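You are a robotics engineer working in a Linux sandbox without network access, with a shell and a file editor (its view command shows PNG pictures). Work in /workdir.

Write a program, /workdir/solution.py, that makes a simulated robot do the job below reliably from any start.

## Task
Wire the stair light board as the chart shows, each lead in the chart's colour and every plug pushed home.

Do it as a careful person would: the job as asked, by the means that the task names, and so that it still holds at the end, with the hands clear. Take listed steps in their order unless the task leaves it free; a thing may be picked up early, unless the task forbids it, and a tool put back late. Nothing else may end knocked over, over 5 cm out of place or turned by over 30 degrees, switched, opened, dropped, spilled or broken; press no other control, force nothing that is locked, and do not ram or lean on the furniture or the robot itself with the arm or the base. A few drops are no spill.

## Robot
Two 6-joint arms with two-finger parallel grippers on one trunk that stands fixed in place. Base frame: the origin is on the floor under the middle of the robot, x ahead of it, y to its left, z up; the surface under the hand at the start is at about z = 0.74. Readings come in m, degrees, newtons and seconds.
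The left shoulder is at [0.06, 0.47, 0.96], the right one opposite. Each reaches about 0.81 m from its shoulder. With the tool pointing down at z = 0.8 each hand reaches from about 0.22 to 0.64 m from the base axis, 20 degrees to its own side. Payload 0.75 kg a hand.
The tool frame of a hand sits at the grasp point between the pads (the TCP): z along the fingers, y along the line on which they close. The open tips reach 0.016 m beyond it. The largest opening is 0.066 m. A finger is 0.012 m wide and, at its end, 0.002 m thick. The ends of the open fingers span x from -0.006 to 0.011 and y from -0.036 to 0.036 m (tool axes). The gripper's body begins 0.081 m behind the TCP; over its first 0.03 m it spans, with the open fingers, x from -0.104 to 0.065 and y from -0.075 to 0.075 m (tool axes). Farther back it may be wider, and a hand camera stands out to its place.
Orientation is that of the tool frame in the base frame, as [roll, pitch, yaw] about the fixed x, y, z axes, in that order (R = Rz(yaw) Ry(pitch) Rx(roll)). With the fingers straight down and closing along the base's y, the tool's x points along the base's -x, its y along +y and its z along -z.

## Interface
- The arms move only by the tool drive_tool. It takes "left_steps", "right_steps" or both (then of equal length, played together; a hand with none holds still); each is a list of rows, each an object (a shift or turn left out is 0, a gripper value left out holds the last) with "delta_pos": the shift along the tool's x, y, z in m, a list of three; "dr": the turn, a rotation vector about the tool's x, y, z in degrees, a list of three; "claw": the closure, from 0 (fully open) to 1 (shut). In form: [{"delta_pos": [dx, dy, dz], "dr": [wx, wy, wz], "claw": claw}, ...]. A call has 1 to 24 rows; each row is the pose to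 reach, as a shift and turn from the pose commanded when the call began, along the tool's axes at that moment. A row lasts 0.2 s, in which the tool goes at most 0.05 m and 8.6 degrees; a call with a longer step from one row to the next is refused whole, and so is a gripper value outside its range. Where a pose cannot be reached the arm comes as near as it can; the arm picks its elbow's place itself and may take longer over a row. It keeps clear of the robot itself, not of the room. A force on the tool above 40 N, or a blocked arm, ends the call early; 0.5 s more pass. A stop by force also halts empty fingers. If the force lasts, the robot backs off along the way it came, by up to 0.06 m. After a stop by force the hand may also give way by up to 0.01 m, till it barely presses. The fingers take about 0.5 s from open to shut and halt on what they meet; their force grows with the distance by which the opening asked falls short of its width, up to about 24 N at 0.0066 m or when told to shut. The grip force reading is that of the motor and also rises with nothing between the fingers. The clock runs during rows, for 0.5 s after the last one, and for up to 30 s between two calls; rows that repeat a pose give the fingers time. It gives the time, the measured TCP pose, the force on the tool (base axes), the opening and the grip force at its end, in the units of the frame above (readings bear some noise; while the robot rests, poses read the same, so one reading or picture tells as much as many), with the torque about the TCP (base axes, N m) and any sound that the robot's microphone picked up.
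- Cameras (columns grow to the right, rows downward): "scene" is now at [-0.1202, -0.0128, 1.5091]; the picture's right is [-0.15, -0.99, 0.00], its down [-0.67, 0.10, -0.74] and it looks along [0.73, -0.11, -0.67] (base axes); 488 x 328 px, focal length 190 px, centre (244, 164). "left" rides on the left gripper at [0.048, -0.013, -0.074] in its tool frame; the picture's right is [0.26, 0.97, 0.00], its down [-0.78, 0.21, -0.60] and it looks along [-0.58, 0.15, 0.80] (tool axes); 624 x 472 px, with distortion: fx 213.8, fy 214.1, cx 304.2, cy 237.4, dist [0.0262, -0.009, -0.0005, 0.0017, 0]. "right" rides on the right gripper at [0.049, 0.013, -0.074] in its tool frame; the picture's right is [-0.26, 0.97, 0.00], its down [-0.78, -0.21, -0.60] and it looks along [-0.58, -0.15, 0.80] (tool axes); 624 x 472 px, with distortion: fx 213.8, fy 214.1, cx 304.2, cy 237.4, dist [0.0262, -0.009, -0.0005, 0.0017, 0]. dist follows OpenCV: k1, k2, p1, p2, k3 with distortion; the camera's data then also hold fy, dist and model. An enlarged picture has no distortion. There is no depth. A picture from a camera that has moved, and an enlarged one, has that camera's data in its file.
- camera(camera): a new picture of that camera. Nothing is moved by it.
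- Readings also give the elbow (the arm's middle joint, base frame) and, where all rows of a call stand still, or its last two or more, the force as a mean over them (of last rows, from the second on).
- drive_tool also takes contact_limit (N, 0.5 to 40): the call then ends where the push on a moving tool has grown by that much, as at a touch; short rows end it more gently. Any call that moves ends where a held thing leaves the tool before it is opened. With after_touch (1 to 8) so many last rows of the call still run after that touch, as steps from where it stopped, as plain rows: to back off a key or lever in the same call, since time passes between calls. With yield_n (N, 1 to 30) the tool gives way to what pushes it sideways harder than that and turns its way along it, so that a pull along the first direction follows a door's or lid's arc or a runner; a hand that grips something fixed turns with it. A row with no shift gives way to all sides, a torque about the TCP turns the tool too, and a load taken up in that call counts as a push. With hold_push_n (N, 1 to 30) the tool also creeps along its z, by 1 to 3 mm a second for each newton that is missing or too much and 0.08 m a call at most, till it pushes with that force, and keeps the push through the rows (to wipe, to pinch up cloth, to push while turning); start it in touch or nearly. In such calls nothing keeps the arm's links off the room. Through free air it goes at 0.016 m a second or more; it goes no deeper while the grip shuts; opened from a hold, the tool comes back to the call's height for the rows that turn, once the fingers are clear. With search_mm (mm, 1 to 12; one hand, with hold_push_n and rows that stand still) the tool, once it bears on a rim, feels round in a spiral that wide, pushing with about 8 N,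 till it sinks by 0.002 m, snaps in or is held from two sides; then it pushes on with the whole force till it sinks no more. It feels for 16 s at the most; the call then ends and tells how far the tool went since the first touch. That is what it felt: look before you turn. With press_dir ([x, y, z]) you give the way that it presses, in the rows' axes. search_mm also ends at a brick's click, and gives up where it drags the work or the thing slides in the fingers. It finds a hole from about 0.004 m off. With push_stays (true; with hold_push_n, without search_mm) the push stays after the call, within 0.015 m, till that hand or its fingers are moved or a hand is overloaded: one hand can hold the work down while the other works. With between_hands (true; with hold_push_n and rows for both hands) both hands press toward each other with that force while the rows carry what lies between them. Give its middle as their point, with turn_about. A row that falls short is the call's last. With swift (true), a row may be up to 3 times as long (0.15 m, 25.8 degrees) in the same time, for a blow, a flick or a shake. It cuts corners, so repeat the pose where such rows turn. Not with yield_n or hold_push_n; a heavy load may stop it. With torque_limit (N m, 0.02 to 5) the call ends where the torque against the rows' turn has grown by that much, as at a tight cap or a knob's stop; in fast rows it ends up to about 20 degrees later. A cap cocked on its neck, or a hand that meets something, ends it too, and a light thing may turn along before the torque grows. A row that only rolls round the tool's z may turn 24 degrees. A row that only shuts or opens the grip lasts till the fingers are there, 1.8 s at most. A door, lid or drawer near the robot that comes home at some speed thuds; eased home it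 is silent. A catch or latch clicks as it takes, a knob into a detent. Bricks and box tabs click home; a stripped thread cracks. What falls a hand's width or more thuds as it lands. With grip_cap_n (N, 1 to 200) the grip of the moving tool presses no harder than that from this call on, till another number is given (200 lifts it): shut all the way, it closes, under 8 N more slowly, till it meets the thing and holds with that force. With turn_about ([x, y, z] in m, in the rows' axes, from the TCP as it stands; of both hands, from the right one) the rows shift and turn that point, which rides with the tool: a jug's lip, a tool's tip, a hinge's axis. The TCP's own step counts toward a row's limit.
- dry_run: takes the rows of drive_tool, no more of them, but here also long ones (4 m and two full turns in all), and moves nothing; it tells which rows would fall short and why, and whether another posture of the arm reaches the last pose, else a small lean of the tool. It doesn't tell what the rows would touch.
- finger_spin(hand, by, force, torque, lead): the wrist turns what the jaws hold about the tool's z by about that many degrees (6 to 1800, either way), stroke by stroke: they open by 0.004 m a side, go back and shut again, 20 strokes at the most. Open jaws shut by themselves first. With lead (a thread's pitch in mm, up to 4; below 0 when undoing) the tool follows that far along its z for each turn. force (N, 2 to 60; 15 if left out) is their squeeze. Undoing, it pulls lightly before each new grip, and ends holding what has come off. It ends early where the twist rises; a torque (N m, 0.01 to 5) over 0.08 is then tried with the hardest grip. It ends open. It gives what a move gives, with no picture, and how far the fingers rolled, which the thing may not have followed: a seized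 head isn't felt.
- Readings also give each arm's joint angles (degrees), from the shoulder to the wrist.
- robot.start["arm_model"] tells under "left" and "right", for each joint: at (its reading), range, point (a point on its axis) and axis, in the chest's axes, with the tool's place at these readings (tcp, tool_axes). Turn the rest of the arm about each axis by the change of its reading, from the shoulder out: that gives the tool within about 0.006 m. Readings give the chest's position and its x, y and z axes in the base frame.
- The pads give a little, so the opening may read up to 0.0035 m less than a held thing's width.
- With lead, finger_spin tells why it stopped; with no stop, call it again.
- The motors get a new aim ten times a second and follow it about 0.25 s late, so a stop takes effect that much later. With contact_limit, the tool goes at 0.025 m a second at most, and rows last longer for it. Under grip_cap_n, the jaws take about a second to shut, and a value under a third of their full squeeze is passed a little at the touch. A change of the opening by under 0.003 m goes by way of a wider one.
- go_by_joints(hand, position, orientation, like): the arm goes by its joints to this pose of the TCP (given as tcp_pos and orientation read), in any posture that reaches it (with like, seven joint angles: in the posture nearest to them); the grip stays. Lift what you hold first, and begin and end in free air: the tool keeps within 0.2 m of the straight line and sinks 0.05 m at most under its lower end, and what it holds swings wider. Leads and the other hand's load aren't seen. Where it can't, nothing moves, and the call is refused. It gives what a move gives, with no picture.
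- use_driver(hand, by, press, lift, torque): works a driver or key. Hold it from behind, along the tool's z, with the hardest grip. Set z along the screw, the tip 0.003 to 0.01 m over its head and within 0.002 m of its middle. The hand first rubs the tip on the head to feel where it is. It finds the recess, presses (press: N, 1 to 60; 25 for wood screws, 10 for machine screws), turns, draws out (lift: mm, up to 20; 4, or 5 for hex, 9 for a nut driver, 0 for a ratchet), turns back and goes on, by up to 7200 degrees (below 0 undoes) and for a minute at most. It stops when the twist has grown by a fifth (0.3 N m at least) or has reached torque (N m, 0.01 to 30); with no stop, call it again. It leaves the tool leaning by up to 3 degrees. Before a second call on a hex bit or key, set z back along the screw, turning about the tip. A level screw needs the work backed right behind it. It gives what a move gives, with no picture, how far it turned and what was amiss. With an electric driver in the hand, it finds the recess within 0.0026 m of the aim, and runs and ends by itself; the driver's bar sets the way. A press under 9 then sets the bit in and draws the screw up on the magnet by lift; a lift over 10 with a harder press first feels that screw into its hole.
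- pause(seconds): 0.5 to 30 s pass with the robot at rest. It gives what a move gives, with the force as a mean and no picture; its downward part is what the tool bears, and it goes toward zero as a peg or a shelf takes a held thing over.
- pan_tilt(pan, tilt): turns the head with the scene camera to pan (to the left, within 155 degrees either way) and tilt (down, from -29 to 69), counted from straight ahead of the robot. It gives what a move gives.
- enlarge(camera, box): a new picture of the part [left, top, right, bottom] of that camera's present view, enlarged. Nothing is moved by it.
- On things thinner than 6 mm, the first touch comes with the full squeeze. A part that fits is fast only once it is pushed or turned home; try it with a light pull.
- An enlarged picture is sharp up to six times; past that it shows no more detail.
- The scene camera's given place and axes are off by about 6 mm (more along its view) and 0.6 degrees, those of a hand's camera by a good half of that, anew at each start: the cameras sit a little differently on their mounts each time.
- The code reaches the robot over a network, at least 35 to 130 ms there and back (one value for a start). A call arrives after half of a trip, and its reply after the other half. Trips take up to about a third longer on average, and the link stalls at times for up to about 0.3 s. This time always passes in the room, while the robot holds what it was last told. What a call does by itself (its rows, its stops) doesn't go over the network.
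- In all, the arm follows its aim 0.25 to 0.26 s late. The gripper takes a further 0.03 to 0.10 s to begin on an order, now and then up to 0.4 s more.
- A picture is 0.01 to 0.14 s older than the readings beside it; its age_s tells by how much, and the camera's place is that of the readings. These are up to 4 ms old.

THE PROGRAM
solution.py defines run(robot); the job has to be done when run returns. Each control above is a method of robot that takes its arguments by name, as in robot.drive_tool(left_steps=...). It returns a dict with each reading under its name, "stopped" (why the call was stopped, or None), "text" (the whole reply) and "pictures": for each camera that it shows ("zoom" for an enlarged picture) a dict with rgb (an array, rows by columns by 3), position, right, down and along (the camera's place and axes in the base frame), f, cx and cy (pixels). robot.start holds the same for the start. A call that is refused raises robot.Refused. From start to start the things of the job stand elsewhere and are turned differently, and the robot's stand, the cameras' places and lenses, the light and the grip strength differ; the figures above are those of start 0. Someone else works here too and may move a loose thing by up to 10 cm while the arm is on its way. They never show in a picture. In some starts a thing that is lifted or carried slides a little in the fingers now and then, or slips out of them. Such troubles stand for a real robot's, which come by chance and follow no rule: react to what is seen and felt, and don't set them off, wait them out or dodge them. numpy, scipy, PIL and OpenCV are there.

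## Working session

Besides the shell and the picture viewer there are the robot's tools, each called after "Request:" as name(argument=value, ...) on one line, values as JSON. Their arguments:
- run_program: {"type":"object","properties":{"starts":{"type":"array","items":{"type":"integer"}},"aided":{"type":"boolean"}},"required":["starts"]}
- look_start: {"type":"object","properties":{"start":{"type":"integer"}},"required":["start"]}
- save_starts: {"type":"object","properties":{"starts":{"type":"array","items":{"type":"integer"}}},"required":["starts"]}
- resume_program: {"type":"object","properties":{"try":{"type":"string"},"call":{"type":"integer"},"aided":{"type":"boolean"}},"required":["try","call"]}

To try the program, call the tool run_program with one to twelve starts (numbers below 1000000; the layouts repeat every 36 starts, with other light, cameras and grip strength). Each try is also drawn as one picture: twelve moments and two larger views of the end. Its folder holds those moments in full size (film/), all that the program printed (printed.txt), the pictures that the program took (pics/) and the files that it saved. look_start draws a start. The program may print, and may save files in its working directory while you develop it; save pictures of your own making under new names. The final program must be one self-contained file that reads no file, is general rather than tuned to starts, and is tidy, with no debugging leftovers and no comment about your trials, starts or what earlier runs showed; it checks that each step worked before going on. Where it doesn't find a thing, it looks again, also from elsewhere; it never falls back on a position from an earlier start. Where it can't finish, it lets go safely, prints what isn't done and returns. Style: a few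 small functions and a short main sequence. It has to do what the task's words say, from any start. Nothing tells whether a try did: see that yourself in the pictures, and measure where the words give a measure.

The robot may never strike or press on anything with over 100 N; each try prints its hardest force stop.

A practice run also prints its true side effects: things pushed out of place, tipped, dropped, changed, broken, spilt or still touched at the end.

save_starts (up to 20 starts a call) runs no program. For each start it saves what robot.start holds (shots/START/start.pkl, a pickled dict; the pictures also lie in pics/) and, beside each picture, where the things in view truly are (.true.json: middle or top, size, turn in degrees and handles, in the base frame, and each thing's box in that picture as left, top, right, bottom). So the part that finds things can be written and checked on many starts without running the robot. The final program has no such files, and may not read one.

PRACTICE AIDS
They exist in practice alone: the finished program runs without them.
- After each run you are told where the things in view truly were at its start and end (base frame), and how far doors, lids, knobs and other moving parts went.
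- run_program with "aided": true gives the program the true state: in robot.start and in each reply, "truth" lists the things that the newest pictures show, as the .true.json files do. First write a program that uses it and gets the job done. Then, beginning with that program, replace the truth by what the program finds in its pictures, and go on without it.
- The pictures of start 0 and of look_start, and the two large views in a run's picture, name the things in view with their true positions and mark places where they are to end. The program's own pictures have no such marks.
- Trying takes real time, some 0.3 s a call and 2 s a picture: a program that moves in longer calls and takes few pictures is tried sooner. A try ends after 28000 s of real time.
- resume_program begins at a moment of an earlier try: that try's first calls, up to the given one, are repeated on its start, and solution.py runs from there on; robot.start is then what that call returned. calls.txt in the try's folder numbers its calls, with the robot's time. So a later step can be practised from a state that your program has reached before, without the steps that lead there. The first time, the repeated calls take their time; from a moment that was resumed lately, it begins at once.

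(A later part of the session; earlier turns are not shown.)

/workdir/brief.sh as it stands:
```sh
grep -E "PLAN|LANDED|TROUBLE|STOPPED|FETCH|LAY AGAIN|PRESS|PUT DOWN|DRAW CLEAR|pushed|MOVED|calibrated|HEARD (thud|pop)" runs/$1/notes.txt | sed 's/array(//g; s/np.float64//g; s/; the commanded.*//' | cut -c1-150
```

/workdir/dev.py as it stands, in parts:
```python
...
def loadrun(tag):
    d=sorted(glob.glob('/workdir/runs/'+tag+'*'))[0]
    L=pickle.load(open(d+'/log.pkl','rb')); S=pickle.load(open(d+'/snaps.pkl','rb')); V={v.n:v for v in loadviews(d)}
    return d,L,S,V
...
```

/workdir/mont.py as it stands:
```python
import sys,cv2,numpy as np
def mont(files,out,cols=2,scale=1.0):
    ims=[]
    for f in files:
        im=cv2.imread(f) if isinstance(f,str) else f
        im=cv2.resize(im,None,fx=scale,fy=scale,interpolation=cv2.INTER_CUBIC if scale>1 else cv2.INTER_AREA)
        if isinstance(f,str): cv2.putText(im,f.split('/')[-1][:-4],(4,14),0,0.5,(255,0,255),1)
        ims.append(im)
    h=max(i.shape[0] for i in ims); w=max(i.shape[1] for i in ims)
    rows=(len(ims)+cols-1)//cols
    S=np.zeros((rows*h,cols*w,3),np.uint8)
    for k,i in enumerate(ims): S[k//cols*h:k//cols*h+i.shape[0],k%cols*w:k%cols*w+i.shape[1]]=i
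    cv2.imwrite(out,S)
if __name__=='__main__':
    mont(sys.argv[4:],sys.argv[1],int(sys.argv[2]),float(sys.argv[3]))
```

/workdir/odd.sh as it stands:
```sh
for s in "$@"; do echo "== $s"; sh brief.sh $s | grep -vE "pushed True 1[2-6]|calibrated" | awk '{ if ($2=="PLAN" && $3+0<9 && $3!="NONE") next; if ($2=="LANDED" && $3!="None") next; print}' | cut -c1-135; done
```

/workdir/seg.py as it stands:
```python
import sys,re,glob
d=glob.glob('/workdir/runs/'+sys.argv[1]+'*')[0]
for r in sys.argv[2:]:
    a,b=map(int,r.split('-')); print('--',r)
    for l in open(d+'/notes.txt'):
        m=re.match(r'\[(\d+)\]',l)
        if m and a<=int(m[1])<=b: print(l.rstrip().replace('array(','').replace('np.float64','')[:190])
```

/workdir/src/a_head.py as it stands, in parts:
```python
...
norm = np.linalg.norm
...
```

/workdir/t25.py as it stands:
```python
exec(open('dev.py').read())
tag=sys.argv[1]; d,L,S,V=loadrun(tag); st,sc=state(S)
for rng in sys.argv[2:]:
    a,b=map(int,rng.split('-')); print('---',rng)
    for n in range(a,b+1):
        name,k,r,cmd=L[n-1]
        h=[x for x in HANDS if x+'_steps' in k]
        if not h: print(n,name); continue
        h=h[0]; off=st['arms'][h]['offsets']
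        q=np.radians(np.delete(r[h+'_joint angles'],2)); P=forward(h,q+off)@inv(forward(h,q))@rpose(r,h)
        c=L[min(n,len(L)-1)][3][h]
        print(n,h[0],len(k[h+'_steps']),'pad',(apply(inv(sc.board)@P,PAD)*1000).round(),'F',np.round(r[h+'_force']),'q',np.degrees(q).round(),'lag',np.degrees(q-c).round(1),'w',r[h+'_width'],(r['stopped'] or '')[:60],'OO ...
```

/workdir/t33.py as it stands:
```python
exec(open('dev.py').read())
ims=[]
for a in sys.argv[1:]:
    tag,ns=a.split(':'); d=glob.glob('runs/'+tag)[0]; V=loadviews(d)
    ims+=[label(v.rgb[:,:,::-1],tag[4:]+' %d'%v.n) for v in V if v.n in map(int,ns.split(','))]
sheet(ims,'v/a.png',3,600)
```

Request:
run_program(starts=[9,11,14,17,20,26,27,31,35], aided=true)

```text
start 9: the program ran to its end; ended at 415 s after 255 calls; force stops 0; side effects: red lead b is still touched; picture: runs/026_start9/film.png
truly, at the start (base frame, m): red lead middle [0.454, 0.171, 0.743]; red plug middle [0.371, 0.183, 0.746], turned -84.0 degrees; red plug middle [0.375, 0.142, 0.746], turned -84.0 degrees; red lead middle [0.395, -0.361, 0.743]; red plug middle [0.331, -0.306, 0.746], turned -113.0 degrees; red plug middle [0.314, -0.345, 0.746], turned -113.0 degrees; yellow lead middle [0.481, 0.252, 0.743]; yellow plug middle [0.398, 0.26, 0.746], turned -81.0 degrees; yellow plug middle [0.404, 0.219, 0.746], turned -81.0 degrees; yellow lead middle [0.487, -0.303, 0.743]; yellow plug middle [0.405, -0.286, 0.746], turned -87.0 degrees; yellow plug middle [0.407, -0.328, 0.746], turned -87.0 degrees; red lead middle [0.383, 0.357, 0.743]; red plug middle [0.3, 0.362, 0.746], turned -79.0 degrees; red plug middle [0.308, 0.321, 0.746], turned -79.0 degrees; blue lead middle [0.464, -0.442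, 0.743]
truly, at the end (base frame, m): red lead middle [0.454, 0.171, 0.743]; red plug middle [0.371, 0.183, 0.746], turned -84.0 degrees; red plug middle [0.375, 0.142, 0.746], turned -84.0 degrees; yellow lead middle [0.522, -0.068, 0.834]; yellow plug middle [0.485, -0.013, 0.789], turned -145.0 degrees; yellow plug middle [0.489, -0.129, 0.789], turned -27.0 degrees; yellow lead middle [0.472, -0.072, 0.844]; yellow plug middle [0.437, -0.014, 0.789], turned -168.0 degrees; yellow plug middle [0.441, -0.13, 0.788], turned -60.0 degrees; red lead middle [0.335, -0.022, 0.857]; red plug middle [0.304, 0.019, 0.789], turned -174.0 degrees; red plug middle [0.306, -0.056, 0.797], turned -3.0 degrees; wiring board middle [0.395, -0.074, 0.767], turned -88.0 degrees; wiring chart middle [0.692, -0.156, 0.873], turned -81.0 degrees
rofile = view.sample(line, image)
  File "solution.py", line 198, in sample
    return cv2.remap(self.rgb if image is None else image, pixels, None, cv2.INTER_LINEAR)
           ~~~~~~~~~^^^^^^^^^^^^^^^^^^^^^^^^^^^^^^^^^^^^^^^^^^^^^^^^^^^^^^^^^^^^^^^^^^^^^^
cv2.error: OpenCV(4.12.0) /io/opencv/modules/imgproc/src/imgwarp.cpp:1703: error: (-215:Assertion failed) !_map1.empty() in function 'remap'


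0 troubles 255 calls 956 s

start 11: the program ran to its end; ended at 1103 s after 660 calls; force stops 0; side effects: none; picture: runs/026_start11/film.png
truly, at the start (base frame, m): red lead middle [0.382, 0.278, 0.743]; red plug middle [0.299, 0.292, 0.746], turned -85.0 degrees; red plug middle [0.303, 0.25, 0.746], turned -85.0 degrees; red lead middle [0.351, -0.225, 0.743]; red plug middle [0.272, -0.2, 0.746], turned -93.0 degrees; red plug middle [0.269, -0.242, 0.746], turned -93.0 degrees; yellow lead middle [0.49, 0.355, 0.743]; yellow plug middle [0.409, 0.376, 0.746], turned -90.0 degrees; yellow plug middle [0.409, 0.334, 0.746], turned -90.0 degrees; yellow lead middle [0.509, -0.211, 0.743]; yellow plug middle [0.429, -0.189, 0.746], turned -90.0 degrees; yellow plug middle [0.429, -0.231, 0.746], turned -90.0 degrees; red lead middle [0.573, 0.445, 0.743]; red plug middle [0.49, 0.432, 0.746], turned -96.0 degrees; blue lead middle [0.479, -0.375, 0.743]; blue plug middle [0.398, -0.355, 0.746], turned -89.0 degrees
truly, at the end (base frame, m): red lead middle [0.245, 0.112, 0.854]; red plug middle [0.256, 0.065, 0.789], turned -173.0 degrees; red plug middle [0.255, 0.138, 0.789], turned -39.0 degrees; red lead middle [0.317, -0.075, 0.845]; red plug middle [0.299, -0.107, 0.788], turned -144.0 degrees; red plug middle [0.366, -0.087, 0.789], turned -49.0 degrees; yellow lead middle [0.419, 0.042, 0.845]; yellow plug middle [0.387, 0.101, 0.789], turned -158.0 degrees; yellow plug middle [0.388, -0.015, 0.788], turned -1.0 degrees; yellow lead middle [0.469, 0.044, 0.843]; yellow plug middle [0.436, 0.101, 0.789], turned -176.0 degrees; yellow plug middle [0.436, -0.015, 0.789], turned -32.0 degrees; red lead middle [0.328,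 0.186, 0.865]; red plug middle [0.298, 0.193, 0.789], turned 38.0 degrees; red plug middle [0.365, 0.173, 0.789], turned -145.0 degrees; blue lead middle [0.262, -0.006, 0.856]
blue lead: the blue plug has slipped in the fingers
blue lead: the fingers did not get round the plug
All the leads are plugged home.
2 troubles 660 calls 2873 s

start 14: the program ran to its end; ended at 964 s after 600 calls; force stops 0; side effects: none; picture: runs/026_start14/film.png
truly, at the start (base frame, m): red lead middle [0.526, 0.249, 0.743]; red plug middle [0.442, 0.248, 0.746], turned -75.0 degrees; red plug middle [0.453, 0.208, 0.746], turned -75.0 degrees; red lead middle [0.35, -0.297, 0.743]; red plug middle [0.267, -0.307, 0.746], turned -69.0 degrees; red plug middle [0.282, -0.346, 0.746], turned -69.0 degrees; yellow lead middle [0.414, 0.283, 0.743]; yellow plug middle [0.343, 0.323, 0.746], turned -110.0 degrees; yellow plug middle [0.329, 0.284, 0.746], turned -110.0 degrees; yellow lead middle [0.489, -0.224, 0.743]; yellow plug middle [0.408, -0.243, 0.746], turned -62.0 degrees; yellow plug middle [0.428, -0.28, 0.746], turned -62.0 degrees; red lead middle [0.45, 0.409, 0.743]; red plug middle [0.379, 0.455, 0.746], turned -108.0 degrees; red plug middle [0.366, 0.415, 0.746], turned -108.0 degrees; blue plug middle [0.449, -0.401, 0.746], turned -94.0 degrees
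truly, at the end (base frame, m): red lead middle [0.375, 0.128, 0.865]; red plug middle [0.33, 0.129, 0.788], turned -117.0 degrees; red plug middle [0.398, 0.113, 0.788], turned -26.0 degrees; red lead middle [0.372, -0.143, 0.854]; red plug middle [0.351, -0.17, 0.789], turned 176.0 degrees; red plug middle [0.416, -0.146, 0.789], turned -39.0 degrees; yellow lead middle [0.509, -0.007, 0.844]; yellow plug middle [0.473, 0.047, 0.789], turned -126.0 degrees; yellow plug middle [0.481, -0.069, 0.789], turned -24.0 degrees; yellow lead middle [0.46, -0.012, 0.849]; yellow plug middle [0.425, 0.043, 0.789], turned -160.0 degrees; yellow plug middle [0.433, -0.073, 0.789], turned -52.0 degrees; red lead middle [0.272, 0.03, 0.804]; red plug middle [0.296, -0.002, 0.789], turned -42.0 degrees; red plug middle [0.291, 0.071, 0.789], turned -143.0 degrees; blue lead middle [0.315, -0.052, 0.812]
red lead: the red plug is not where it was seen
red lead: the red plug is not where it was seen
All the leads are plugged home.
2 troubles 600 calls 2398 s

start 17: the program ran to its end; ended at 706 s after 450 calls; force stops 3, the hardest at 40 N; side effects: none; picture: runs/026_start17/film.png
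truly, at the start (base frame, m): red lead middle [0.55, 0.315, 0.743]; red plug middle [0.474, 0.351, 0.746], turned -101.0 degrees; red plug middle [0.466, 0.31, 0.746], turned -101.0 degrees; red lead middle [0.676, -0.248, 0.743]; red plug middle [0.598, -0.216, 0.746], turned -98.0 degrees; red plug middle [0.593, -0.257, 0.746], turned -98.0 degrees; yellow lead middle [0.645, 0.396, 0.743]; yellow plug middle [0.566, 0.424, 0.746], turned -94.0 degrees; yellow plug middle [0.563, 0.382, 0.746], turned -94.0 degrees; yellow lead middle [0.539, -0.19, 0.743]; yellow plug middle [0.458, -0.17, 0.746], turned -90.0 degrees; yellow plug middle [0.458, -0.212, 0.746], turned -90.0 degrees; red lead middle [0.48, 0.444, 0.743]; red plug middle [0.416, 0.497, 0.746], turned -115.0 degrees; red plug middle [0.398, 0.459, 0.746], turned -115.0 degrees; blue lead middle [0.511, -0.348, 0.743]
truly, at the end (base frame, m): red lead middle [0.55, 0.315, 0.743]; red plug middle [0.474, 0.351, 0.746], turned -101.0 degrees; red plug middle [0.466, 0.31, 0.746], turned -101.0 degrees; red lead middle [0.676, -0.247, 0.743]; red plug middle [0.599, -0.216, 0.746], turned -97.0 degrees; red plug middle [0.593, -0.257, 0.746], turned -98.0 degrees; yellow lead middle [0.651, 0.077, 0.844]; yellow plug middle [0.625, 0.142, 0.789], turned -143.0 degrees; yellow plug middle [0.619, 0.026, 0.789], turned -75.0 degrees; yellow lead middle [0.608, 0.084, 0.839]; yellow plug middle [0.577, 0.145, 0.788], turned -169.0 degrees; yellow plug middle [0.571, 0.029, 0.789], turned -40.0 degrees; red lead middle [0.462, 0.139, 0.812]; red plug middle [0.443, 0.116, 0.789], turned -153.0 degrees; red plug middle [0.447, 0.189, 0.789], turned -150.0 degrees; blue lead middle [0.499, 0.054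, 0.802]
yellow lead: the yellow plug was not made out between the fingers
blue lead: the plug does not come out
blue lead: the blue plug is not where it was seen
blue lead: the blue plug is not where it was seen
blue lead: the blue plug is not where it was seen
blue lead: the blue plug is not where it was seen
blue lead: the blue plug is not where it was seen
~~~~~~~~^^^^^^^^^^^^^^^^^^
  File "solution.py", line 1633, in lay_wire
    snap(rig, scene)
    ~~~~^^^^^^^^^^^^
  File "solution.py", line 1718, in snap
    if sum('TROUBLE' in n for n in NOTES) >= MAXTROUBLE or len(LOG) > MAXCALLS: raise SystemError('dev limit')
                                                                                ^^^^^^^^^^^^^^^^^^^^^^^^^^^^^^
SystemError: dev limit

8 troubles 450 calls 1629 s

start 20: the program ran to its end; ended at 1016 s after 629 calls; force stops 0; side effects: none; picture: runs/026_start20/film.png
truly, at the start (base frame, m): red lead middle [0.374, 0.296, 0.743]; red plug middle [0.29, 0.3, 0.746], turned -78.0 degrees; red plug middle [0.299, 0.259, 0.746], turned -78.0 degrees; red lead middle [0.356, -0.18, 0.743]; red plug middle [0.273, -0.195, 0.746], turned -65.0 degrees; red plug middle [0.291, -0.233, 0.746], turned -65.0 degrees; yellow lead middle [0.457, 0.351, 0.743]; yellow plug middle [0.379, 0.38, 0.746], turned -96.0 degrees; yellow plug middle [0.374, 0.339, 0.746], turned -96.0 degrees; yellow lead middle [0.532, -0.208, 0.743]; yellow plug middle [0.454, -0.178, 0.746], turned -96.0 degrees; red lead middle [0.458, 0.43, 0.743]; red plug middle [0.389, 0.478, 0.746], turned -110.0 degrees; red plug middle [0.375, 0.438, 0.746], turned -110.0 degrees; blue lead middle [0.423, -0.383, 0.743]; blue plug middle [0.34, -0.37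, 0.746], turned -85.0 degrees
truly, at the end (base frame, m): red lead middle [0.22, 0.111, 0.84]; red plug middle [0.239, 0.058, 0.789], turned -179.0 degrees; red plug middle [0.237, 0.131, 0.789], turned -24.0 degrees; red lead middle [0.292, -0.1, 0.826]; red plug middle [0.285, -0.114, 0.789], turned -132.0 degrees; red plug middle [0.352, -0.092, 0.789], turned -39.0 degrees; yellow lead middle [0.453, 0.041, 0.842]; yellow plug middle [0.418, 0.097, 0.789], turned -127.0 degrees; yellow plug middle [0.42, -0.019, 0.788], turned -11.0 degrees; yellow lead middle [0.397, 0.042, 0.853]; yellow plug middle [0.37, 0.096, 0.788], turned -151.0 degrees; yellow plug middle [0.372, -0.02, 0.788], turned -26.0 degrees; red lead middle [0.313, 0.153, 0.854]; red plug middle [0.279, 0.187, 0.789], turned 165.0 degrees; red plug middle [0.346, 0.168, 0.789], turned -130.0 degrees; blue lead middle [0.257, 0.002, 0.833]
blue lead: the blue plug did not go into supply N
All the leads are plugged home.
1 troubles 629 calls 2584 s

start 26: the program ran to its end; ended at 908 s after 631 calls; force stops 0; side effects: none; picture: runs/026_start26/film.png
truly, at the start (base frame, m): red lead middle [0.494, 0.196, 0.743]; red plug middle [0.424, 0.241, 0.746], turned -108.0 degrees; red plug middle [0.411, 0.201, 0.746], turned -108.0 degrees; red lead middle [0.427, -0.286, 0.748]; red plug middle [0.343, -0.271, 0.746], turned -65.0 degrees; red plug middle [0.361, -0.309, 0.746], turned -65.0 degrees; yellow lead middle [0.419, 0.325, 0.743]; yellow plug middle [0.336, 0.328, 0.746], turned -77.0 degrees; yellow plug middle [0.345, 0.287, 0.746], turned -77.0 degrees; yellow lead middle [0.517, -0.32, 0.743]; yellow plug middle [0.451, -0.269, 0.746],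 turned -113.0 degrees; yellow plug middle [0.435, -0.308, 0.746], turned -113.0 degrees; blue lead middle [0.462, -0.377, 0.743]; blue plug middle [0.378, -0.381, 0.746], turned -72.0 degrees; blue plug middle [0.391, -0.421, 0.746], turned -72.0 degrees; wiring board middle [0.475, -0.013, 0.767], turned -90.0 degrees
truly, at the end (base frame, m): red lead middle [0.481, 0.133, 0.862]; red plug middle [0.43, 0.137, 0.789], turned -125.0 degrees; red plug middle [0.497, 0.117, 0.789], turned -32.0 degrees; red lead middle [0.488, -0.182, 0.836]; red plug middle [0.498, -0.143, 0.788], turned -47.0 degrees; red plug middle [0.431, -0.163, 0.788], turned -27.0 degrees; yellow lead middle [0.55, -0.014, 0.847]; yellow plug middle [0.519, 0.045, 0.789], turned -136.0 degrees; yellow plug middle [0.52, -0.071, 0.789], turned -34.0 degrees; yellow lead middle [0.592, -0.009, 0.828]; yellow plug middle [0.567, -0.07, 0.789], turned -48.0 degrees; yellow plug middle [0.567, 0.045, 0.789], turned -20.0 degrees; red lead middle [0.426, 0.045, 0.837]; red plug middle [0.387, 0.082, 0.789], turned -148.0 degrees; red plug middle [0.387, 0.009, 0.789], turned -9.0 degrees; blue lead middle [0.42, -0.055, 0.844]
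red lead: the right hand fell short of its aim
All the leads are plugged home.
1 troubles 631 calls 2321 s

start 27: the program ran to its end; ended at 1068 s after 693 calls; force stops 0; side effects: red lead is still touched; picture: runs/026_start27/film.png
truly, at the start (base frame, m): red lead middle [0.448, 0.195, 0.743]; red plug middle [0.373, 0.233, 0.746], turned -102.0 degrees; red plug middle [0.365, 0.192, 0.746], turned -102.0 degrees; red lead middle [0.495, -0.387, 0.743]; red plug middle [0.442, -0.322, 0.746], turned -127.0 degrees; red plug middle [0.417, -0.356, 0.746], turned -127.0 degrees; yellow lead middle [0.43, 0.333, 0.743]; yellow plug middle [0.347, 0.321, 0.746], turned -67.0 degrees; yellow plug middle [0.364, 0.282, 0.746], turned -67.0 degrees; yellow lead middle [0.328, -0.313, 0.743]; yellow plug middle [0.265, -0.257, 0.746], turned -117.0 degrees; yellow plug middle [0.246, -0.295, 0.746], turned -117.0 degrees; red lead middle [0.506, 0.365, 0.743]; red plug middle [0.44, 0.417, 0.746], turned -114.0 degrees; red plug middle [0.424, 0.379, 0.746], turned -113.0 degrees; blue lead middle [0.45, -0.401, 0.744]
truly, at the end (base frame, m): red lead middle [0.322, 0.084, 0.852]; red plug middle [0.293, 0.119, 0.789], turned 169.0 degrees; red plug middle [0.359, 0.099, 0.789], turned -134.0 degrees; red lead middle [0.325, -0.159, 0.86]; red plug middle [0.293, -0.181, 0.789], turned 163.0 degrees; red plug middle [0.36, -0.161, 0.788], turned 168.0 degrees; yellow lead middle [0.416, -0.03, 0.829]; yellow plug middle [0.382, 0.027, 0.789], turned -147.0 degrees; yellow plug middle [0.382, -0.089, 0.789], turned 19.0 degrees; yellow lead middle [0.454, -0.028, 0.831]; yellow plug middle [0.43, -0.089, 0.792], turned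 -33.0 degrees; yellow plug middle [0.43, 0.027, 0.789], turned -8.0 degrees; red lead middle [0.213, 0.027, 0.835]; red plug middle [0.25, -0.009, 0.789], turned -33.0 degrees; red plug middle [0.25, 0.064, 0.789], turned 180.0 degrees; blue lead middle [0.287, -0.077, 0.833]
blue lead: the blue plug did not go into lamp N
All the leads are plugged home.
1 troubles 693 calls 3540 s

start 31: the program ran to its end; ended at 928 s after 592 calls; force stops 0; side effects: none; picture: runs/026_start31/film.png
truly, at the start (base frame, m): red lead middle [0.491, 0.234, 0.743]; red plug middle [0.413, 0.204, 0.746], turned -54.0 degrees; red plug middle [0.437, 0.17, 0.746], turned -54.0 degrees; red lead middle [0.566, -0.396, 0.743]; red plug middle [0.484, -0.379, 0.746], turned -87.0 degrees; red plug middle [0.486, -0.421, 0.746], turned -87.0 degrees; yellow lead middle [0.711, 0.256, 0.743]; yellow plug middle [0.627, 0.26, 0.746], turned -78.0 degrees; yellow plug middle [0.636, 0.219, 0.746], turned -78.0 degrees; yellow lead middle [0.526, -0.301, 0.743]; yellow plug middle [0.442, -0.301, 0.746], turned -75.0 degrees; yellow plug middle [0.453, -0.342, 0.746], turned -75.0 degrees; red lead middle [0.578, 0.301, 0.743]; red plug middle [0.52, 0.362, 0.746], turned -122.0 degrees; red plug middle [0.498, 0.326, 0.746], turned -122.0 degrees; blue lead middle [0.5, -0.537, 0.743]
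truly, at the end (base frame, m): red lead middle [0.413, -0.022, 0.855]; red plug middle [0.397, -0.065, 0.789], turned -124.0 degrees; red plug middle [0.394, 0.008, 0.789], turned -45.0 degrees; red lead middle [0.474, -0.214, 0.858]; red plug middle [0.447, -0.235, 0.789], turned 165.0 degrees; red plug middle [0.513, -0.212, 0.789], turned -67.0 degrees; yellow lead middle [0.561, -0.081, 0.846]; yellow plug middle [0.527, -0.024, 0.789], turned -141.0 degrees; yellow plug middle [0.532, -0.139, 0.789], turned -30.0 degrees; yellow lead middle [0.608, -0.075, 0.846]; yellow plug middle [0.575, -0.022, 0.789], turned -107.0 degrees; yellow plug middle [0.58, -0.138, 0.789], turned -39.0 degrees; red lead middle [0.471, 0.032, 0.86]; red plug middle [0.503, 0.048, 0.789], turned 175.0 degrees; red plug middle [0.435, 0.065, 0.788], turned -132.0 degrees; blue lead middle [0.432, -0.136, 0.838]
All the leads are plugged home.
0 troubles 592 calls 2296 s

start 35: the program ran to its end; ended at 957 s after 636 calls; force stops 0; side effects: none; picture: runs/026_start35/film.png
truly, at the start (base frame, m): red lead middle [0.57, 0.178, 0.743]; red plug middle [0.508, 0.207, 0.746], turned -90.0 degrees; red plug middle [0.508, 0.166, 0.746], turned -90.0 degrees; red lead middle [0.425, -0.365, 0.743]; red plug middle [0.345, -0.341, 0.746], turned -92.0 degrees; red plug middle [0.343, -0.382, 0.746], turned -92.0 degrees; yellow lead middle [0.431, 0.15, 0.743]; yellow plug middle [0.362, 0.196, 0.746], turned -109.0 degrees; yellow plug middle [0.348, 0.157, 0.746], turned -109.0 degrees; yellow lead middle [0.545, -0.3, 0.743]; yellow plug middle [0.465, -0.278, 0.746], turned -91.0 degrees; yellow plug middle [0.464, -0.319, 0.746], turned -91.0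 degrees; red lead middle [0.461, 0.322, 0.743]; red plug middle [0.378, 0.337, 0.746], turned -86.0 degrees; red plug middle [0.382, 0.295, 0.746], turned -86.0 degrees; blue lead middle [0.423, -0.489, 0.743]
truly, at the end (base frame, m): red lead middle [0.413, 0.096, 0.845]; red plug middle [0.364, 0.079, 0.789], turned -122.0 degrees; red plug middle [0.433, 0.063, 0.789], turned 80.0 degrees; red lead middle [0.426, -0.218, 0.865]; red plug middle [0.448, -0.197, 0.789], turned -168.0 degrees; red plug middle [0.382, -0.22, 0.789], turned -77.0 degrees; yellow lead middle [0.544, -0.061, 0.836]; yellow plug middle [0.506, -0.005, 0.789], turned -160.0 degrees; yellow plug middle [0.513, -0.12, 0.789], turned -32.0 degrees; yellow lead middle [0.495, -0.064, 0.845]; yellow plug middle [0.459, -0.008, 0.789], turned -164.0 degrees; yellow plug middle [0.465, -0.123, 0.789], turned -58.0 degrees; red lead middle [0.363, -0.015, 0.845]; red plug middle [0.325, 0.022, 0.789], turned -156.0 degrees; red plug middle [0.329, -0.051, 0.789], turned -12.0 degrees; blue lead middle [0.365, -0.121, 0.84]
blue lead: the blue plug did not go into lamp N
All the leads are plugged home.
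1 troubles 636 calls 2455 s
```

```bash
cd /workdir && sh odd.sh 026_start9 026_start17 026_start27; tail -32 runs/026_start9/notes.txt | cut -c1-160
```

```text
== 026_start9
== 026_start17
[114] TROUBLE the yellow plug was not made out between the fingers
[116] PUT DOWN 6.3 left [0.493 0.193 0.783] th80 g0 (0.3)
[362] LAY AGAIN 7.8 right [0.441 0.001 0.792] th35 g90 (0.1) -> supply N b40 sw-30 (7.6) L[118. -25.]
[373] STOPPED stopped in row 1 (right hand): the force on the tool passed its limit at 40 N (the readings are from after the stop)
[375] STOPPED stopped in row 2 (right hand): the force on the tool passed its limit at 40 N (the readings are from after the stop)
[377] STOPPED stopped in row 2 (right hand): the force on the tool passed its limit at 40 N (the readings are from after the stop)
[377] TROUBLE the plug does not come out
[392] PRESS 0.3 left [0.441 0.001 0.792] th40 g90 (0.3)
[396] TROUBLE the blue plug is not where it was seen
[404] PRESS 0.3 left [0.441 0.001 0.792] th35 g90 (0.3)
[407] TROUBLE the blue plug is not where it was seen
[415] PRESS 0.3 right [0.441 0.001 0.792] th40 g90 (0.3)
[418] TROUBLE the blue plug is not where it was seen
[426] PRESS 0.4 left [0.441 0.001 0.792] th45 g90 (0.4)
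[430] TROUBLE the blue plug is not where it was seen
[438] PRESS 0.4 right [0.441 0.001 0.792] th40 g90 (0.4)
[442] TROUBLE the blue plug is not where it was seen
    if sum('TROUBLE' in n for n in NOTES) >= MAXTROUBLE or len(LOG) > MAXCALLS: raise SystemError('dev limit')
== 026_start27
[235] pushed False 0.3
[249] TROUBLE the blue plug did not go into lamp N
[251] PUT DOWN 8.8 right [ 0.342 -0.089  0.782] th70 g0 (0.8)
[421] LAY AGAIN 5.2 left [0.384 0.023 0.791] th30 g90 (0.2) -> downstairs 2 b30 sw0 (5.0) L[55. 24.]
[440] HEARD pop
[466] PLAN 13.4 right [ 0.337 -0.095  0.782] th80 g0 (12.1) -> upstairs 2 b55 sw15 (0.6)
[578] pushed False 9.1
[589] PRESS 7.0 left [0.295 0.115 0.791] th40 g90 (7.0)
    ~~~~~~~~^^^^^^^^^^^^^^^^^^
  File "solution.py", line 1635, in lay_wire
    next_step(rig, scene, wire)
    ~~~~~~~~~^^^^^^^^^^^^^^^^^^
  File "solution.py", line 1609, in next_step
    second_plug(rig, scene, wire, scene.anchor(wire))
    ~~~~~~~~~~~^^^^^^^^^^^^^^^^^^^^^^^^^^^^^^^^^^^^^^
  File "solution.py", line 1588, in second_plug
    plug_in(arm, scene, wire.colour, plan)
    ~~~~~~~^^^^^^^^^^^^^^^^^^^^^^^^^^^^^^^
  File "solution.py", line 1507, in plug_in
    see_held(arm, colour, hole, slanting)
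    ~~~~~~~~^^^^^^^^^^^^^^^^^^^^^^^^^^^^^
  File "solution.py", line 1390, in see_held
    fits = [fit_from(swivelled(guess, guess.way, slide), 0.012 if arm.freshly_held else 0.04, 5 * abs(slide))
            ~~~~~~~~^^^^^^^^^^^^^^^^^^^^^^^^^^^^^^^^^^^^^^^^^^^^^^^^^^^^^^^^^^^^^^^^^^^^^^^^^^^^^^^^^^^^^^^^^
  File "solution.py", line 1387, in fit_from
    fit, share = fit_plug(view, colour, guess.moved(tool), prior, tool)
                 ~~~~~~~~^^^^^^^^^^^^^^^^^^^^^^^^^^^^^^^^^^^^^^^^^^^^^^
  File "solution.py", line 411, in fit_plug
    return fit_outline(view, image, inside.astype(np.float32), outline, guess, prior, 0.004)
  File "solution.py", line 382, in fit_outline
    found, fall = find_edges(view, image, view.project(thing.middle + points), normals, max(1.5, reach), inside)
                  ~~~~~~~~~~^^^^^^^^^^^^^^^^^^^^^^^^^^^^^^^^^^^^^^^^^^^^^^^^^^^^^^^^^^^^^^^^^^^^^^^^^^^^^^^^^^^^
  File "solution.py", line 250, in find_edges
    profile = view.sample(line, image)
  File "solution.py", line 198, in sample
    return cv2.remap(self.rgb if image is None else image, pixels, None, cv2.INTER_LINEAR)
           ~~~~~~~~~^^^^^^^^^^^^^^^^^^^^^^^^^^^^^^^^^^^^^^^^^^^^^^^^^^^^^^^^^^^^^^^^^^^^^^
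cv2.error: OpenCV(4.12.0) /io/opencv/modules/imgproc/src/imgwarp.cpp:1703: error: (-215:Assertion failed) !_map1.empty() in function 'remap'
```

```bash
cd /workdir && sh odd.sh 026_start11 026_start14 026_start20 026_start26 026_start31 026_start35; python3 t40.py 026 | cut -c1-200
```

```text
== 026_start11
[189] pushed False 0.5
[268] TROUBLE the blue plug has slipped in the fingers
[271] PUT DOWN 5.7 right [ 0.342 -0.057  0.782] th80 g0 (0.1)
[296] TROUBLE the fingers did not get round the plug
== 026_start14
[132] DRAW CLEAR
[240] LAY AGAIN 4.0 left [0.293 0.072 0.791] th40 g90 (0.3) -> supply L b30 sw15 (3.6) L[-118.  -24.]
[253] HEARD pop
[276] LAY AGAIN 2.9 left [ 0.297 -0.001  0.791] th30 g90 (0.2) -> fuse IN b40 sw-15 (2.5) L[  8. -37.]
[288] HEARD pop
[475] TROUBLE the red plug is not where it was seen
[486] TROUBLE the red plug is not where it was seen
== 026_start20
[180] pushed False -0.3
[195] pushed False -0.6
[207] pushed False -1.0
[210] TROUBLE the blue plug did not go into supply N
[212] PUT DOWN 6.3 right [ 0.315 -0.105  0.783] th70 g0 (0.4)
[262] pushed False -0.8
[560] DRAW CLEAR
== 026_start26
[241] pushed False 0.5
[252] pushed False 0.3
[265] pushed False 1.6
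[292] LAY AGAIN 3.1 left [0.395 0.077 0.794] th30 g90 (0.3) -> fuse IN b30 sw0 (2.8) L[ 18. -67.]
[304] HEARD pop
[333] TROUBLE the right hand fell short of its aim
[474] DRAW CLEAR
== 026_start31
[57] DRAW CLEAR
[250] LAY AGAIN 2.9 right [ 0.403 -0.182  0.789] th45 g90 (0.2) -> supply N b45 sw-15 (2.7) L[100.  -3.]
[260] HEARD pop
[563] pushed False 0.8
== 026_start35
[58] DRAW CLEAR
[413] TROUBLE the blue plug did not go into lamp N
[415] PUT DOWN 5.3 right [ 0.425 -0.169  0.782] th110 g0 (0.4)
[542] PLAN 31.9 left [0.511 0.214 0.746] th110 g0 (0.4) -> fuse OUT b55 sw15 (3.1) L[-245.   20.]
[542] FETCH 0.4 left [0.511 0.214 0.746] th110 g0 (0.4)
[549] PUT DOWN 2.1 left [0.394 0.213 0.746] th110 g0 (0.3)
26_start11:139 1st supply N b40 sw30 ag -0.2 g th70 -2.2 h y-0.7 th63 4.2 -3.3 s0.87 [27.0, 26.0, 2.0, 2.0] ['False 0.5', 'True 14.2']
26_start11:229 2nd lamp N b40 sw30 ag -0.0 g th90 -1.3 h y-0.9 th90 5.0 -2.1 s0.91 [24.0, 22.0] ['T:the blue plug has slipped in the']
26_start11:623 2nd lamp L b55 sw30 ag 0.2 g th60 0.2 h y-0.6 th46 5.9 -0.4 s0.78 [10.0, 5.0] ['True 14.4']
26_start17:97 2nd upstairs 1 b55 sw15 ag 0.8 g th100 -0.9 h y-0.0 th92 2.0 -2.2 s0.72 [] ['T:the yellow plug was not made out']
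26_start20:98 2nd fuse IN b40 sw-45 ag -0.3 g th70 -2.8 h y0.4 th69 5.3 -2.2 s0.88 [13.0, 8.0] ['True 13.9']
26_start20:150 1st supply N b40 sw30 ag -0.6 g th70 -1.4 h y0.5 th69 4.1 -2.5 s0.73 [5.0, 2.0, 3.0, 4.0] ['False -0.3', 'False -0.6', 'False -1.0', 'T:the blue plug did not go into su']
26_start20:232 1st supply N b35 sw30 ag 0.8 g th70 -2.8 h y0.3 th69 4.8 -2.8 s0.92 [10.0, 5.0, 7.0] ['False -0.8', 'True 12.7']
26_start26:219 1st fuse IN b50 sw0 ag -0.1 g th70 -0.1 h y-0.0 th70 5.0 -0.8 s0.91 [1.0, 2.0, 1.0, 1.0] ['False 0.5', 'False 0.3', 'False 1.6', 'True 14.4']
26_start27:59 1st fuse IN b40 sw-30 ag 0.0 g th70 -0.4 h y0.3 th70 4.9 -0.9 s1.00 [11.0, 9.0] ['True 14.5']
26_start27:195 2nd lamp N b40 sw30 ag -0.3 g th70 -2.9 h y0.7 th64 4.0 -4.4 s0.80 [8.0, 9.0, 11.0, 12.0] ['False 0.3', 'T:the blue plug did not go into la']
26_start27:548 2nd fuse OUT b55 sw-30 ag 0.3 g th90 0.4 h y1.5 th90 5.3 0.1 s0.78 [34.0, 1.0] ['False 9.1']
26_start31:406 1st upstairs COM b35 sw-15 ag 0.5 g th70 -1.6 h y-0.2 th70 3.7 -2.4 s0.95 [12.0, 9.0] ['True 15.5']
26_start31:544 2nd downstairs COM b55 sw-30 ag 0.7 g th70 1.2 h y-0.5 th75 6.2 1.5 s0.76 [6.0, 4.0] ['False 0.8', 'True 14.8']
26_start35:336 2nd lamp N b55 sw15 ag -0.4 g th100 -0.8 h y-1.7 th99 3.3 -1.7 s0.96 [54.0, 55.0, 49.0, 61.0] ['T:the blue plug did not go into la']
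26_start9:242 2nd supply L b45 sw15 ag -0.1 g th70 -1.4 h y-1.8 th70 3.7 -2.4 s0.92 [] []
92 107
piv [('-3.5', '0.83'), ('-2.4', '0.72'), ('-2.0', '0.94'), ('-1.4', '0.94'), ('-0.8', '0.89'), ('0.4', '0.82')]
gpiv [('-2.6', '0.78'), ('-1.8', '0.94'), ('-1.3', '0.83'), ('-0.8', '0.89'), ('-0.1', '0.83'), ('0.9', '0.88')]
dpiv [('-1.6', '0.89'), ('-1.1', '0.83'), ('-0.8', '0.78'), ('-0.6', '0.94'), ('-0.3', '0.89'), ('0.4', '0.82')]
ag [('-0.8', '0.94'), ('-0.3', '0.78'), ('-0.0', '0.78'), ('0.2', '0.89'), ('0.5', '0.94'), ('1.0', '0.82')]
share [('0.7', '0.67'), ('0.9', '0.89'), ('0.9', '0.94'), ('0.9', '0.83'), ('1.0', '0.89'), ('1.0', '0.94')]
th [('55.9', '0.94'), ('70.0', '0.72'), ('70.0', '0.78'), ('73.9', '0.94'), ('81.1', '1.00'), ('92.4', '0.76')]
```

```bash
cd /workdir && python3 - <<'E'
exec(open('/workdir/dev.py').read())
d,L,S,V=loadrun('026_start27'); last=None
for n,l in enumerate(L,1):
    for t in l[2].get('truth') or []:
        if t['name']=='yellow plug' and norm(np.array(t['centre'][:2])-[0.43,-0.089])<0.006 and t['centre'][2]<0.8 and t['centre'][2]!=last: last=t['centre'][2]; print(n,t['centre'],t['tilt'])
print([ (t['name'],t['corners']) for t in L[-1][2]['truth']+L[-3][2]['truth'] if t['name']=='red lead'][:3]); print(sorted(V)[-3:])
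E
grep -E "PLAN|pushed|snap |LANDED" runs/026_start27/notes.txt | sed 's/array(//g; s/np.float64//g' | cut -c1-120 | sed -n 1,60p; python3 t33.py 026_start27:691,692,693
```

```text
325 [0.43, -0.088, 0.795] 1
329 [0.429, -0.09, 0.794] 4
331 [0.429, -0.09, 0.791] 3
332 [0.43, -0.09, 0.79] 3
334 [0.43, -0.09, 0.791] 3
336 [0.43, -0.089, 0.792] 2
[('red lead', [[0.359, 0.098, 0.83], [0.359, 0.1, 0.817], [0.292, 0.119, 0.817], [0.31, 0.05, 0.875]]), ('red lead', [[0.36, -0.161, 0.817], [0.316, -0.131, 0.886], [0.293, -0.182, 0.822], [0.359, -0.162, 0.826]]), ('red lead', [[0.25, -0.009, 0.817], [0.25, 0.064, 0.818], [0.175, 0.043, 0.844], [0.171, 0.013, 0.836]])]
[691, 692, 693]
[51] snap 12 loose 0 standing 0 home t 66.0
[51] PLAN 3.6 left [0.431 0.373 0.746] th70 g0 (0.4) -> fuse IN b40 sw-30 (2.2) L[  5. -31.]
[99] pushed True 14.5
[110] snap 11 loose 1 standing 1 home t 174.8
[110] LANDED ([-6.3, 53.4,  6. ]), (167.0), (85.0))
[110] PLAN 2.3 right [ 0.394 -0.029  0.782] th70 g0 (0.4) -> supply L b40 sw30 (0.9)
[137] pushed True 13.4
[148] snap 10 loose 2 standing 2 home t 229.3
[148] PLAN 3.7 right [ 0.373 -0.417  0.746] th70 g0 (0.3) -> supply N b40 sw30 (2.3) L[-17.  20.]
[176] pushed True 14.1
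[187] snap 8 loose 3 standing 3 home t 285.4
[187] LANDED ([-12.2,  66.4,   6. ]), (158.3), (65.0))
[187] PLAN 2.5 right [ 0.407 -0.023  0.782] th70 g0 (0.7) -> lamp N b40 sw30 (0.9)
[235] pushed False 0.3
[265] snap 8 loose 3 standing 3 home t 405.0
[265] LANDED ([ 52.9, -13.1,   6. ]), (81.3), (58.0))
[265] PLAN 3.2 right [ 0.327 -0.088  0.782] th80 g0 (0.1) -> lamp N b35 sw30 (0.8)
[292] pushed True 14.4
[303] snap 7 loose 4 standing 4 home t 462.5
[303] PLAN 2.4 right [ 0.271 -0.263  0.746] th70 g0 (0.3) -> upstairs 1 b50 sw15 (1.6) L[-42.  35.]
[333] pushed True 13.0
[344] snap 6 loose 5 standing 5 home t 552.1
[344] LANDED ([75.7, 44.8,  6. ]), (50.8), (-63.0))
[344] PLAN 4.4 right [ 0.385 -0.111  0.782] th90 g0 (0.8) -> downstairs 1 b50 sw-30 (1.2)
[371] pushed True 13.6
[382] snap 5 loose 6 standing 6 home t 598.5
[382] PLAN 6.0 left [0.355 0.318 0.746] th70 g0 (0.3) -> downstairs 2 b50 sw-15 (5.2) L[55. 24.]
[410] pushed True 14.5
[421] snap 4 loose 7 standing 7 home t 662.9
[421] LANDED ([ 43.9, 180.7, -29.7]), (173.0), (-15.0))
[455] pushed True 14.4
[466] snap 4 loose 7 standing 7 home t 724.9
[466] LANDED ([60.6, -3. ,  6. ]), (127.7), (-65.0))
[466] PLAN 13.4 right [ 0.337 -0.095  0.782] th80 g0 (12.1) -> upstairs 2 b55 sw15 (0.6)
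[491] pushed True 13.8
[502] snap 3 loose 8 standing 8 home t 769.9
[502] PLAN 4.7 left [0.372 0.187 0.746] th80 g0 (0.2) -> downstairs COM b55 sw0 (3.8) L[-230.   80.]
[531] pushed True 13.8
[542] snap 2 loose 9 standing 9 home t 839.5
[542] LANDED ([-237.9,  114.9,  -29.7]), (145.5), (-167.0))
[542] PLAN 3.5 left [0.455 0.203 0.746] th90 g8 (0.9) -> fuse OUT b55 sw-30 (1.1)
[578] pushed False 9.1
[589] snap 1 loose 10 standing 9 home t 918.3
[602] pushed True 14.0
[613] snap 1 loose 10 standing 10 home t 942.4
[613] PLAN 4.9 right [ 0.435 -0.331  0.746] th80 g0 (0.1) -> upstairs COM b50 sw0 (3.8) L[230.  79.]
[644] pushed True 13.9
[655] snap 1 loose 11 standing 11 home t 1015.7
[655] LANDED ([239.8, 104.1, -29.7]), (140.3), (-12.0))
[655] PLAN 3.6 right [ 0.445 -0.275  0.746] th90 g0 (0.1) -> lamp L b40 sw15 (0.7)
[682] pushed True 14.3
```

View /workdir/v/a.png

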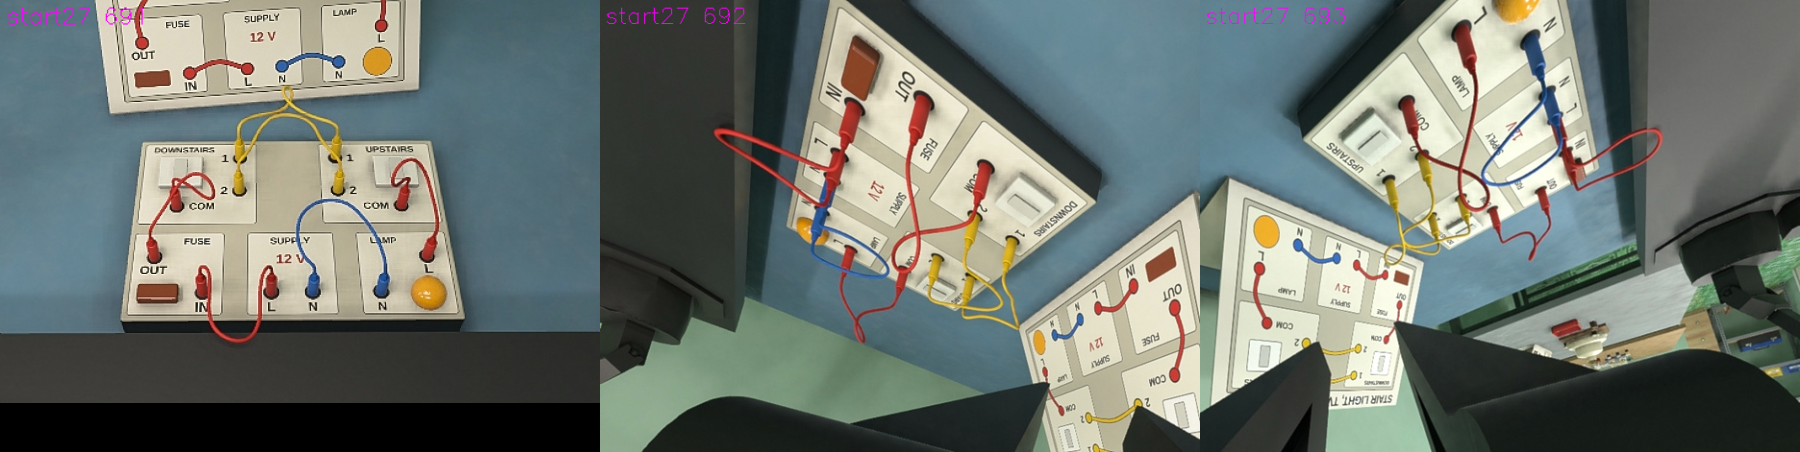

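```bash
cd /workdir && python3 seg.py 026_start27 314-336; python3 t25.py 026_start27 327-337; python3 - <<'E'
import re,glob,collections
# true height after each snap
c=collections.Counter()
for d in sorted(glob.glob('runs/02[346]*')):
    T=open(d+'/notes.txt').read()
    for m in re.finditer(r'\[(\d+)\] HEARD snap\n\[\d+\] push (\d+) .*?\] (\S+) .*?TRUE d\[(.*?)\] z(\S+) tilt (\d+)',T):
        if max(abs(float(x)) for x in m[4].split())<15: c[(m[5],m[2])]+=1
print(sorted(c.items()))
E
```

```text
-- 314-336
[314] hang ([[[  45.,  -14., -188.])]], 'mate side', (41.8), 'trail', (60.0))
[317] held [ 6.1  0.7 14.3] th 70 piv [ 4.7 -2.3] [0.9, 0.88, 0.88] TRUE d[ 3. -5. -1.] z0.811 tilt 20/20
[317] socket [ 0.2 -0.5 -1. ] 1.0 tip [-0.1  1.5 10.9]
[319] over [1.6 1.1 4. ] [-0.5 -0.9 -0. ]
[320] set in [1.2 0.4 0. ] TRUE d[ 3. -4. -0.] z0.800 tilt 21/20
[321] set in [ 0.9  1.7 -1.7] TRUE d[ 2. -4. -1.] z0.799 tilt 23/20
[322] set in [-0.   1.9 -2.5] TRUE d[ 2. -4. -1.] z0.798 tilt 23/20
[327] vaulted -0.3
[328] held [ 2.6  0.4 13.9] th 48 piv [ 2.3 -2.5] [0.69, 0.67, 0.67, 0.49, 0.53, 0.49, 0.69] TRUE d[ 4. -3. -2.] z0.795 tilt 4/2
[328] stood [-0.1  1.1 -7.6] 2.0
[329] push 1 [-0.3  0.2 23.3] 8.0 [-7.1, -8.4, 11.3] TRUE d[ 3. -3. -1.] z0.794 tilt 4/1
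[330] push 4 [ 0.   0.6 22.3] 9.0 [-8.1, -6.8, 12.6] TRUE d[ 4. -3. -2.] z0.794 tilt 3/1
[331] push 8 [ 0.2  0.4 19.9] 11.4 [-6.4, -6.7, 16.1] TRUE d[ 4. -3. -1.] z0.791 tilt 3/1
[332] HEARD snap
[332] push 11 [ 0.5  0.6 18.4] 13.0 [-8.7, -6.7, 20.0] TRUE d[ 3. -3. -2.] z0.790 tilt 3/1
[333] pushed True 13.0
--- 327-337
327 r 1 pad [61. 91. 23.] F [ 6.  6. -1.] q [ 38.  31. 114. -48. -21.  36.] lag [ 0.3  0.9 -0.3  0.4 -0.2 -0.5] w 0.0101  
328 enlarge
329 r 1 pad [61. 91. 22.] F [-7. -8. 11.] q [ 38.  31. 114. -47. -21.  36.] lag [-0.2 -0.1  0.8  1.1 -0.5 -0.9] w 0.01  
330 r 1 pad [60. 91. 21.] F [-8. -7. 13.] q [ 38.  31. 114. -48. -20.  36.] lag [-0.2 -0.4  0.3 -0.  -0.3  0.1] w 0.01  
331 r 1 pad [60. 91. 19.] F [-6. -7. 16.] q [ 38.  32. 114. -48. -20.  36.] lag [-0.2 -0.8  0.   0.3 -0.4 -0.3] w 0.01  
332 r 1 pad [60. 92. 17.] F [-9. -7. 20.] q [ 38.  32. 114. -47. -21.  36.] lag [-0.2 -1.3 -0.1  0.2 -0.5  0.5] w 0.01  
333 r 1 pad [60. 92. 17.] F [-7. -6. 21.] q [ 38.  32. 114. -48. -21.  36.] lag [-0.2 -1.2 -0.2  0.1 -0.5  0.4] w 0.01  
334 r 2 pad [60. 92. 19.] F [-2. -2.  2.] q [ 38.  32. 114. -48. -21.  37.] lag [ 0.   0.9  0.3 -0.1  0.1  0.5] w 0.01  
335 r 1 pad [61. 92. 19.] F [ 1. -0.  0.] q [ 38.  32. 114. -48. -20.  37.] lag [ 0.   0.8  0.3 -0.3  0.4  0.5] w 0.0204  
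336 r 3 pad [94. 73. 50.] F [ 7.  6. -6.] q [ 36.  23. 123. -49. -21.  36.] lag [ 0.1  1.9 -0.3 -0.2  0.1 -0.2] w 0.0204  
337 r 5 pad [ 94.  71. 202.] F [ 2. -0. -3.] q [ 40.   1. 124. -56.  -8.  50.] lag [-0.2  1.6  0.6 -3.2 -0.2  3.5] w 0.0204  
[(('0.788', '11'), 11), (('0.788', '14'), 1), (('0.788', '8'), 10), (('0.789', '11'), 49), (('0.789', '14'), 4), (('0.789', '20'), 1), (('0.789', '4'), 1), (('0.789', '8'), 91), (('0.790', '11'), 5), (('0.790', '8'), 21)]
```

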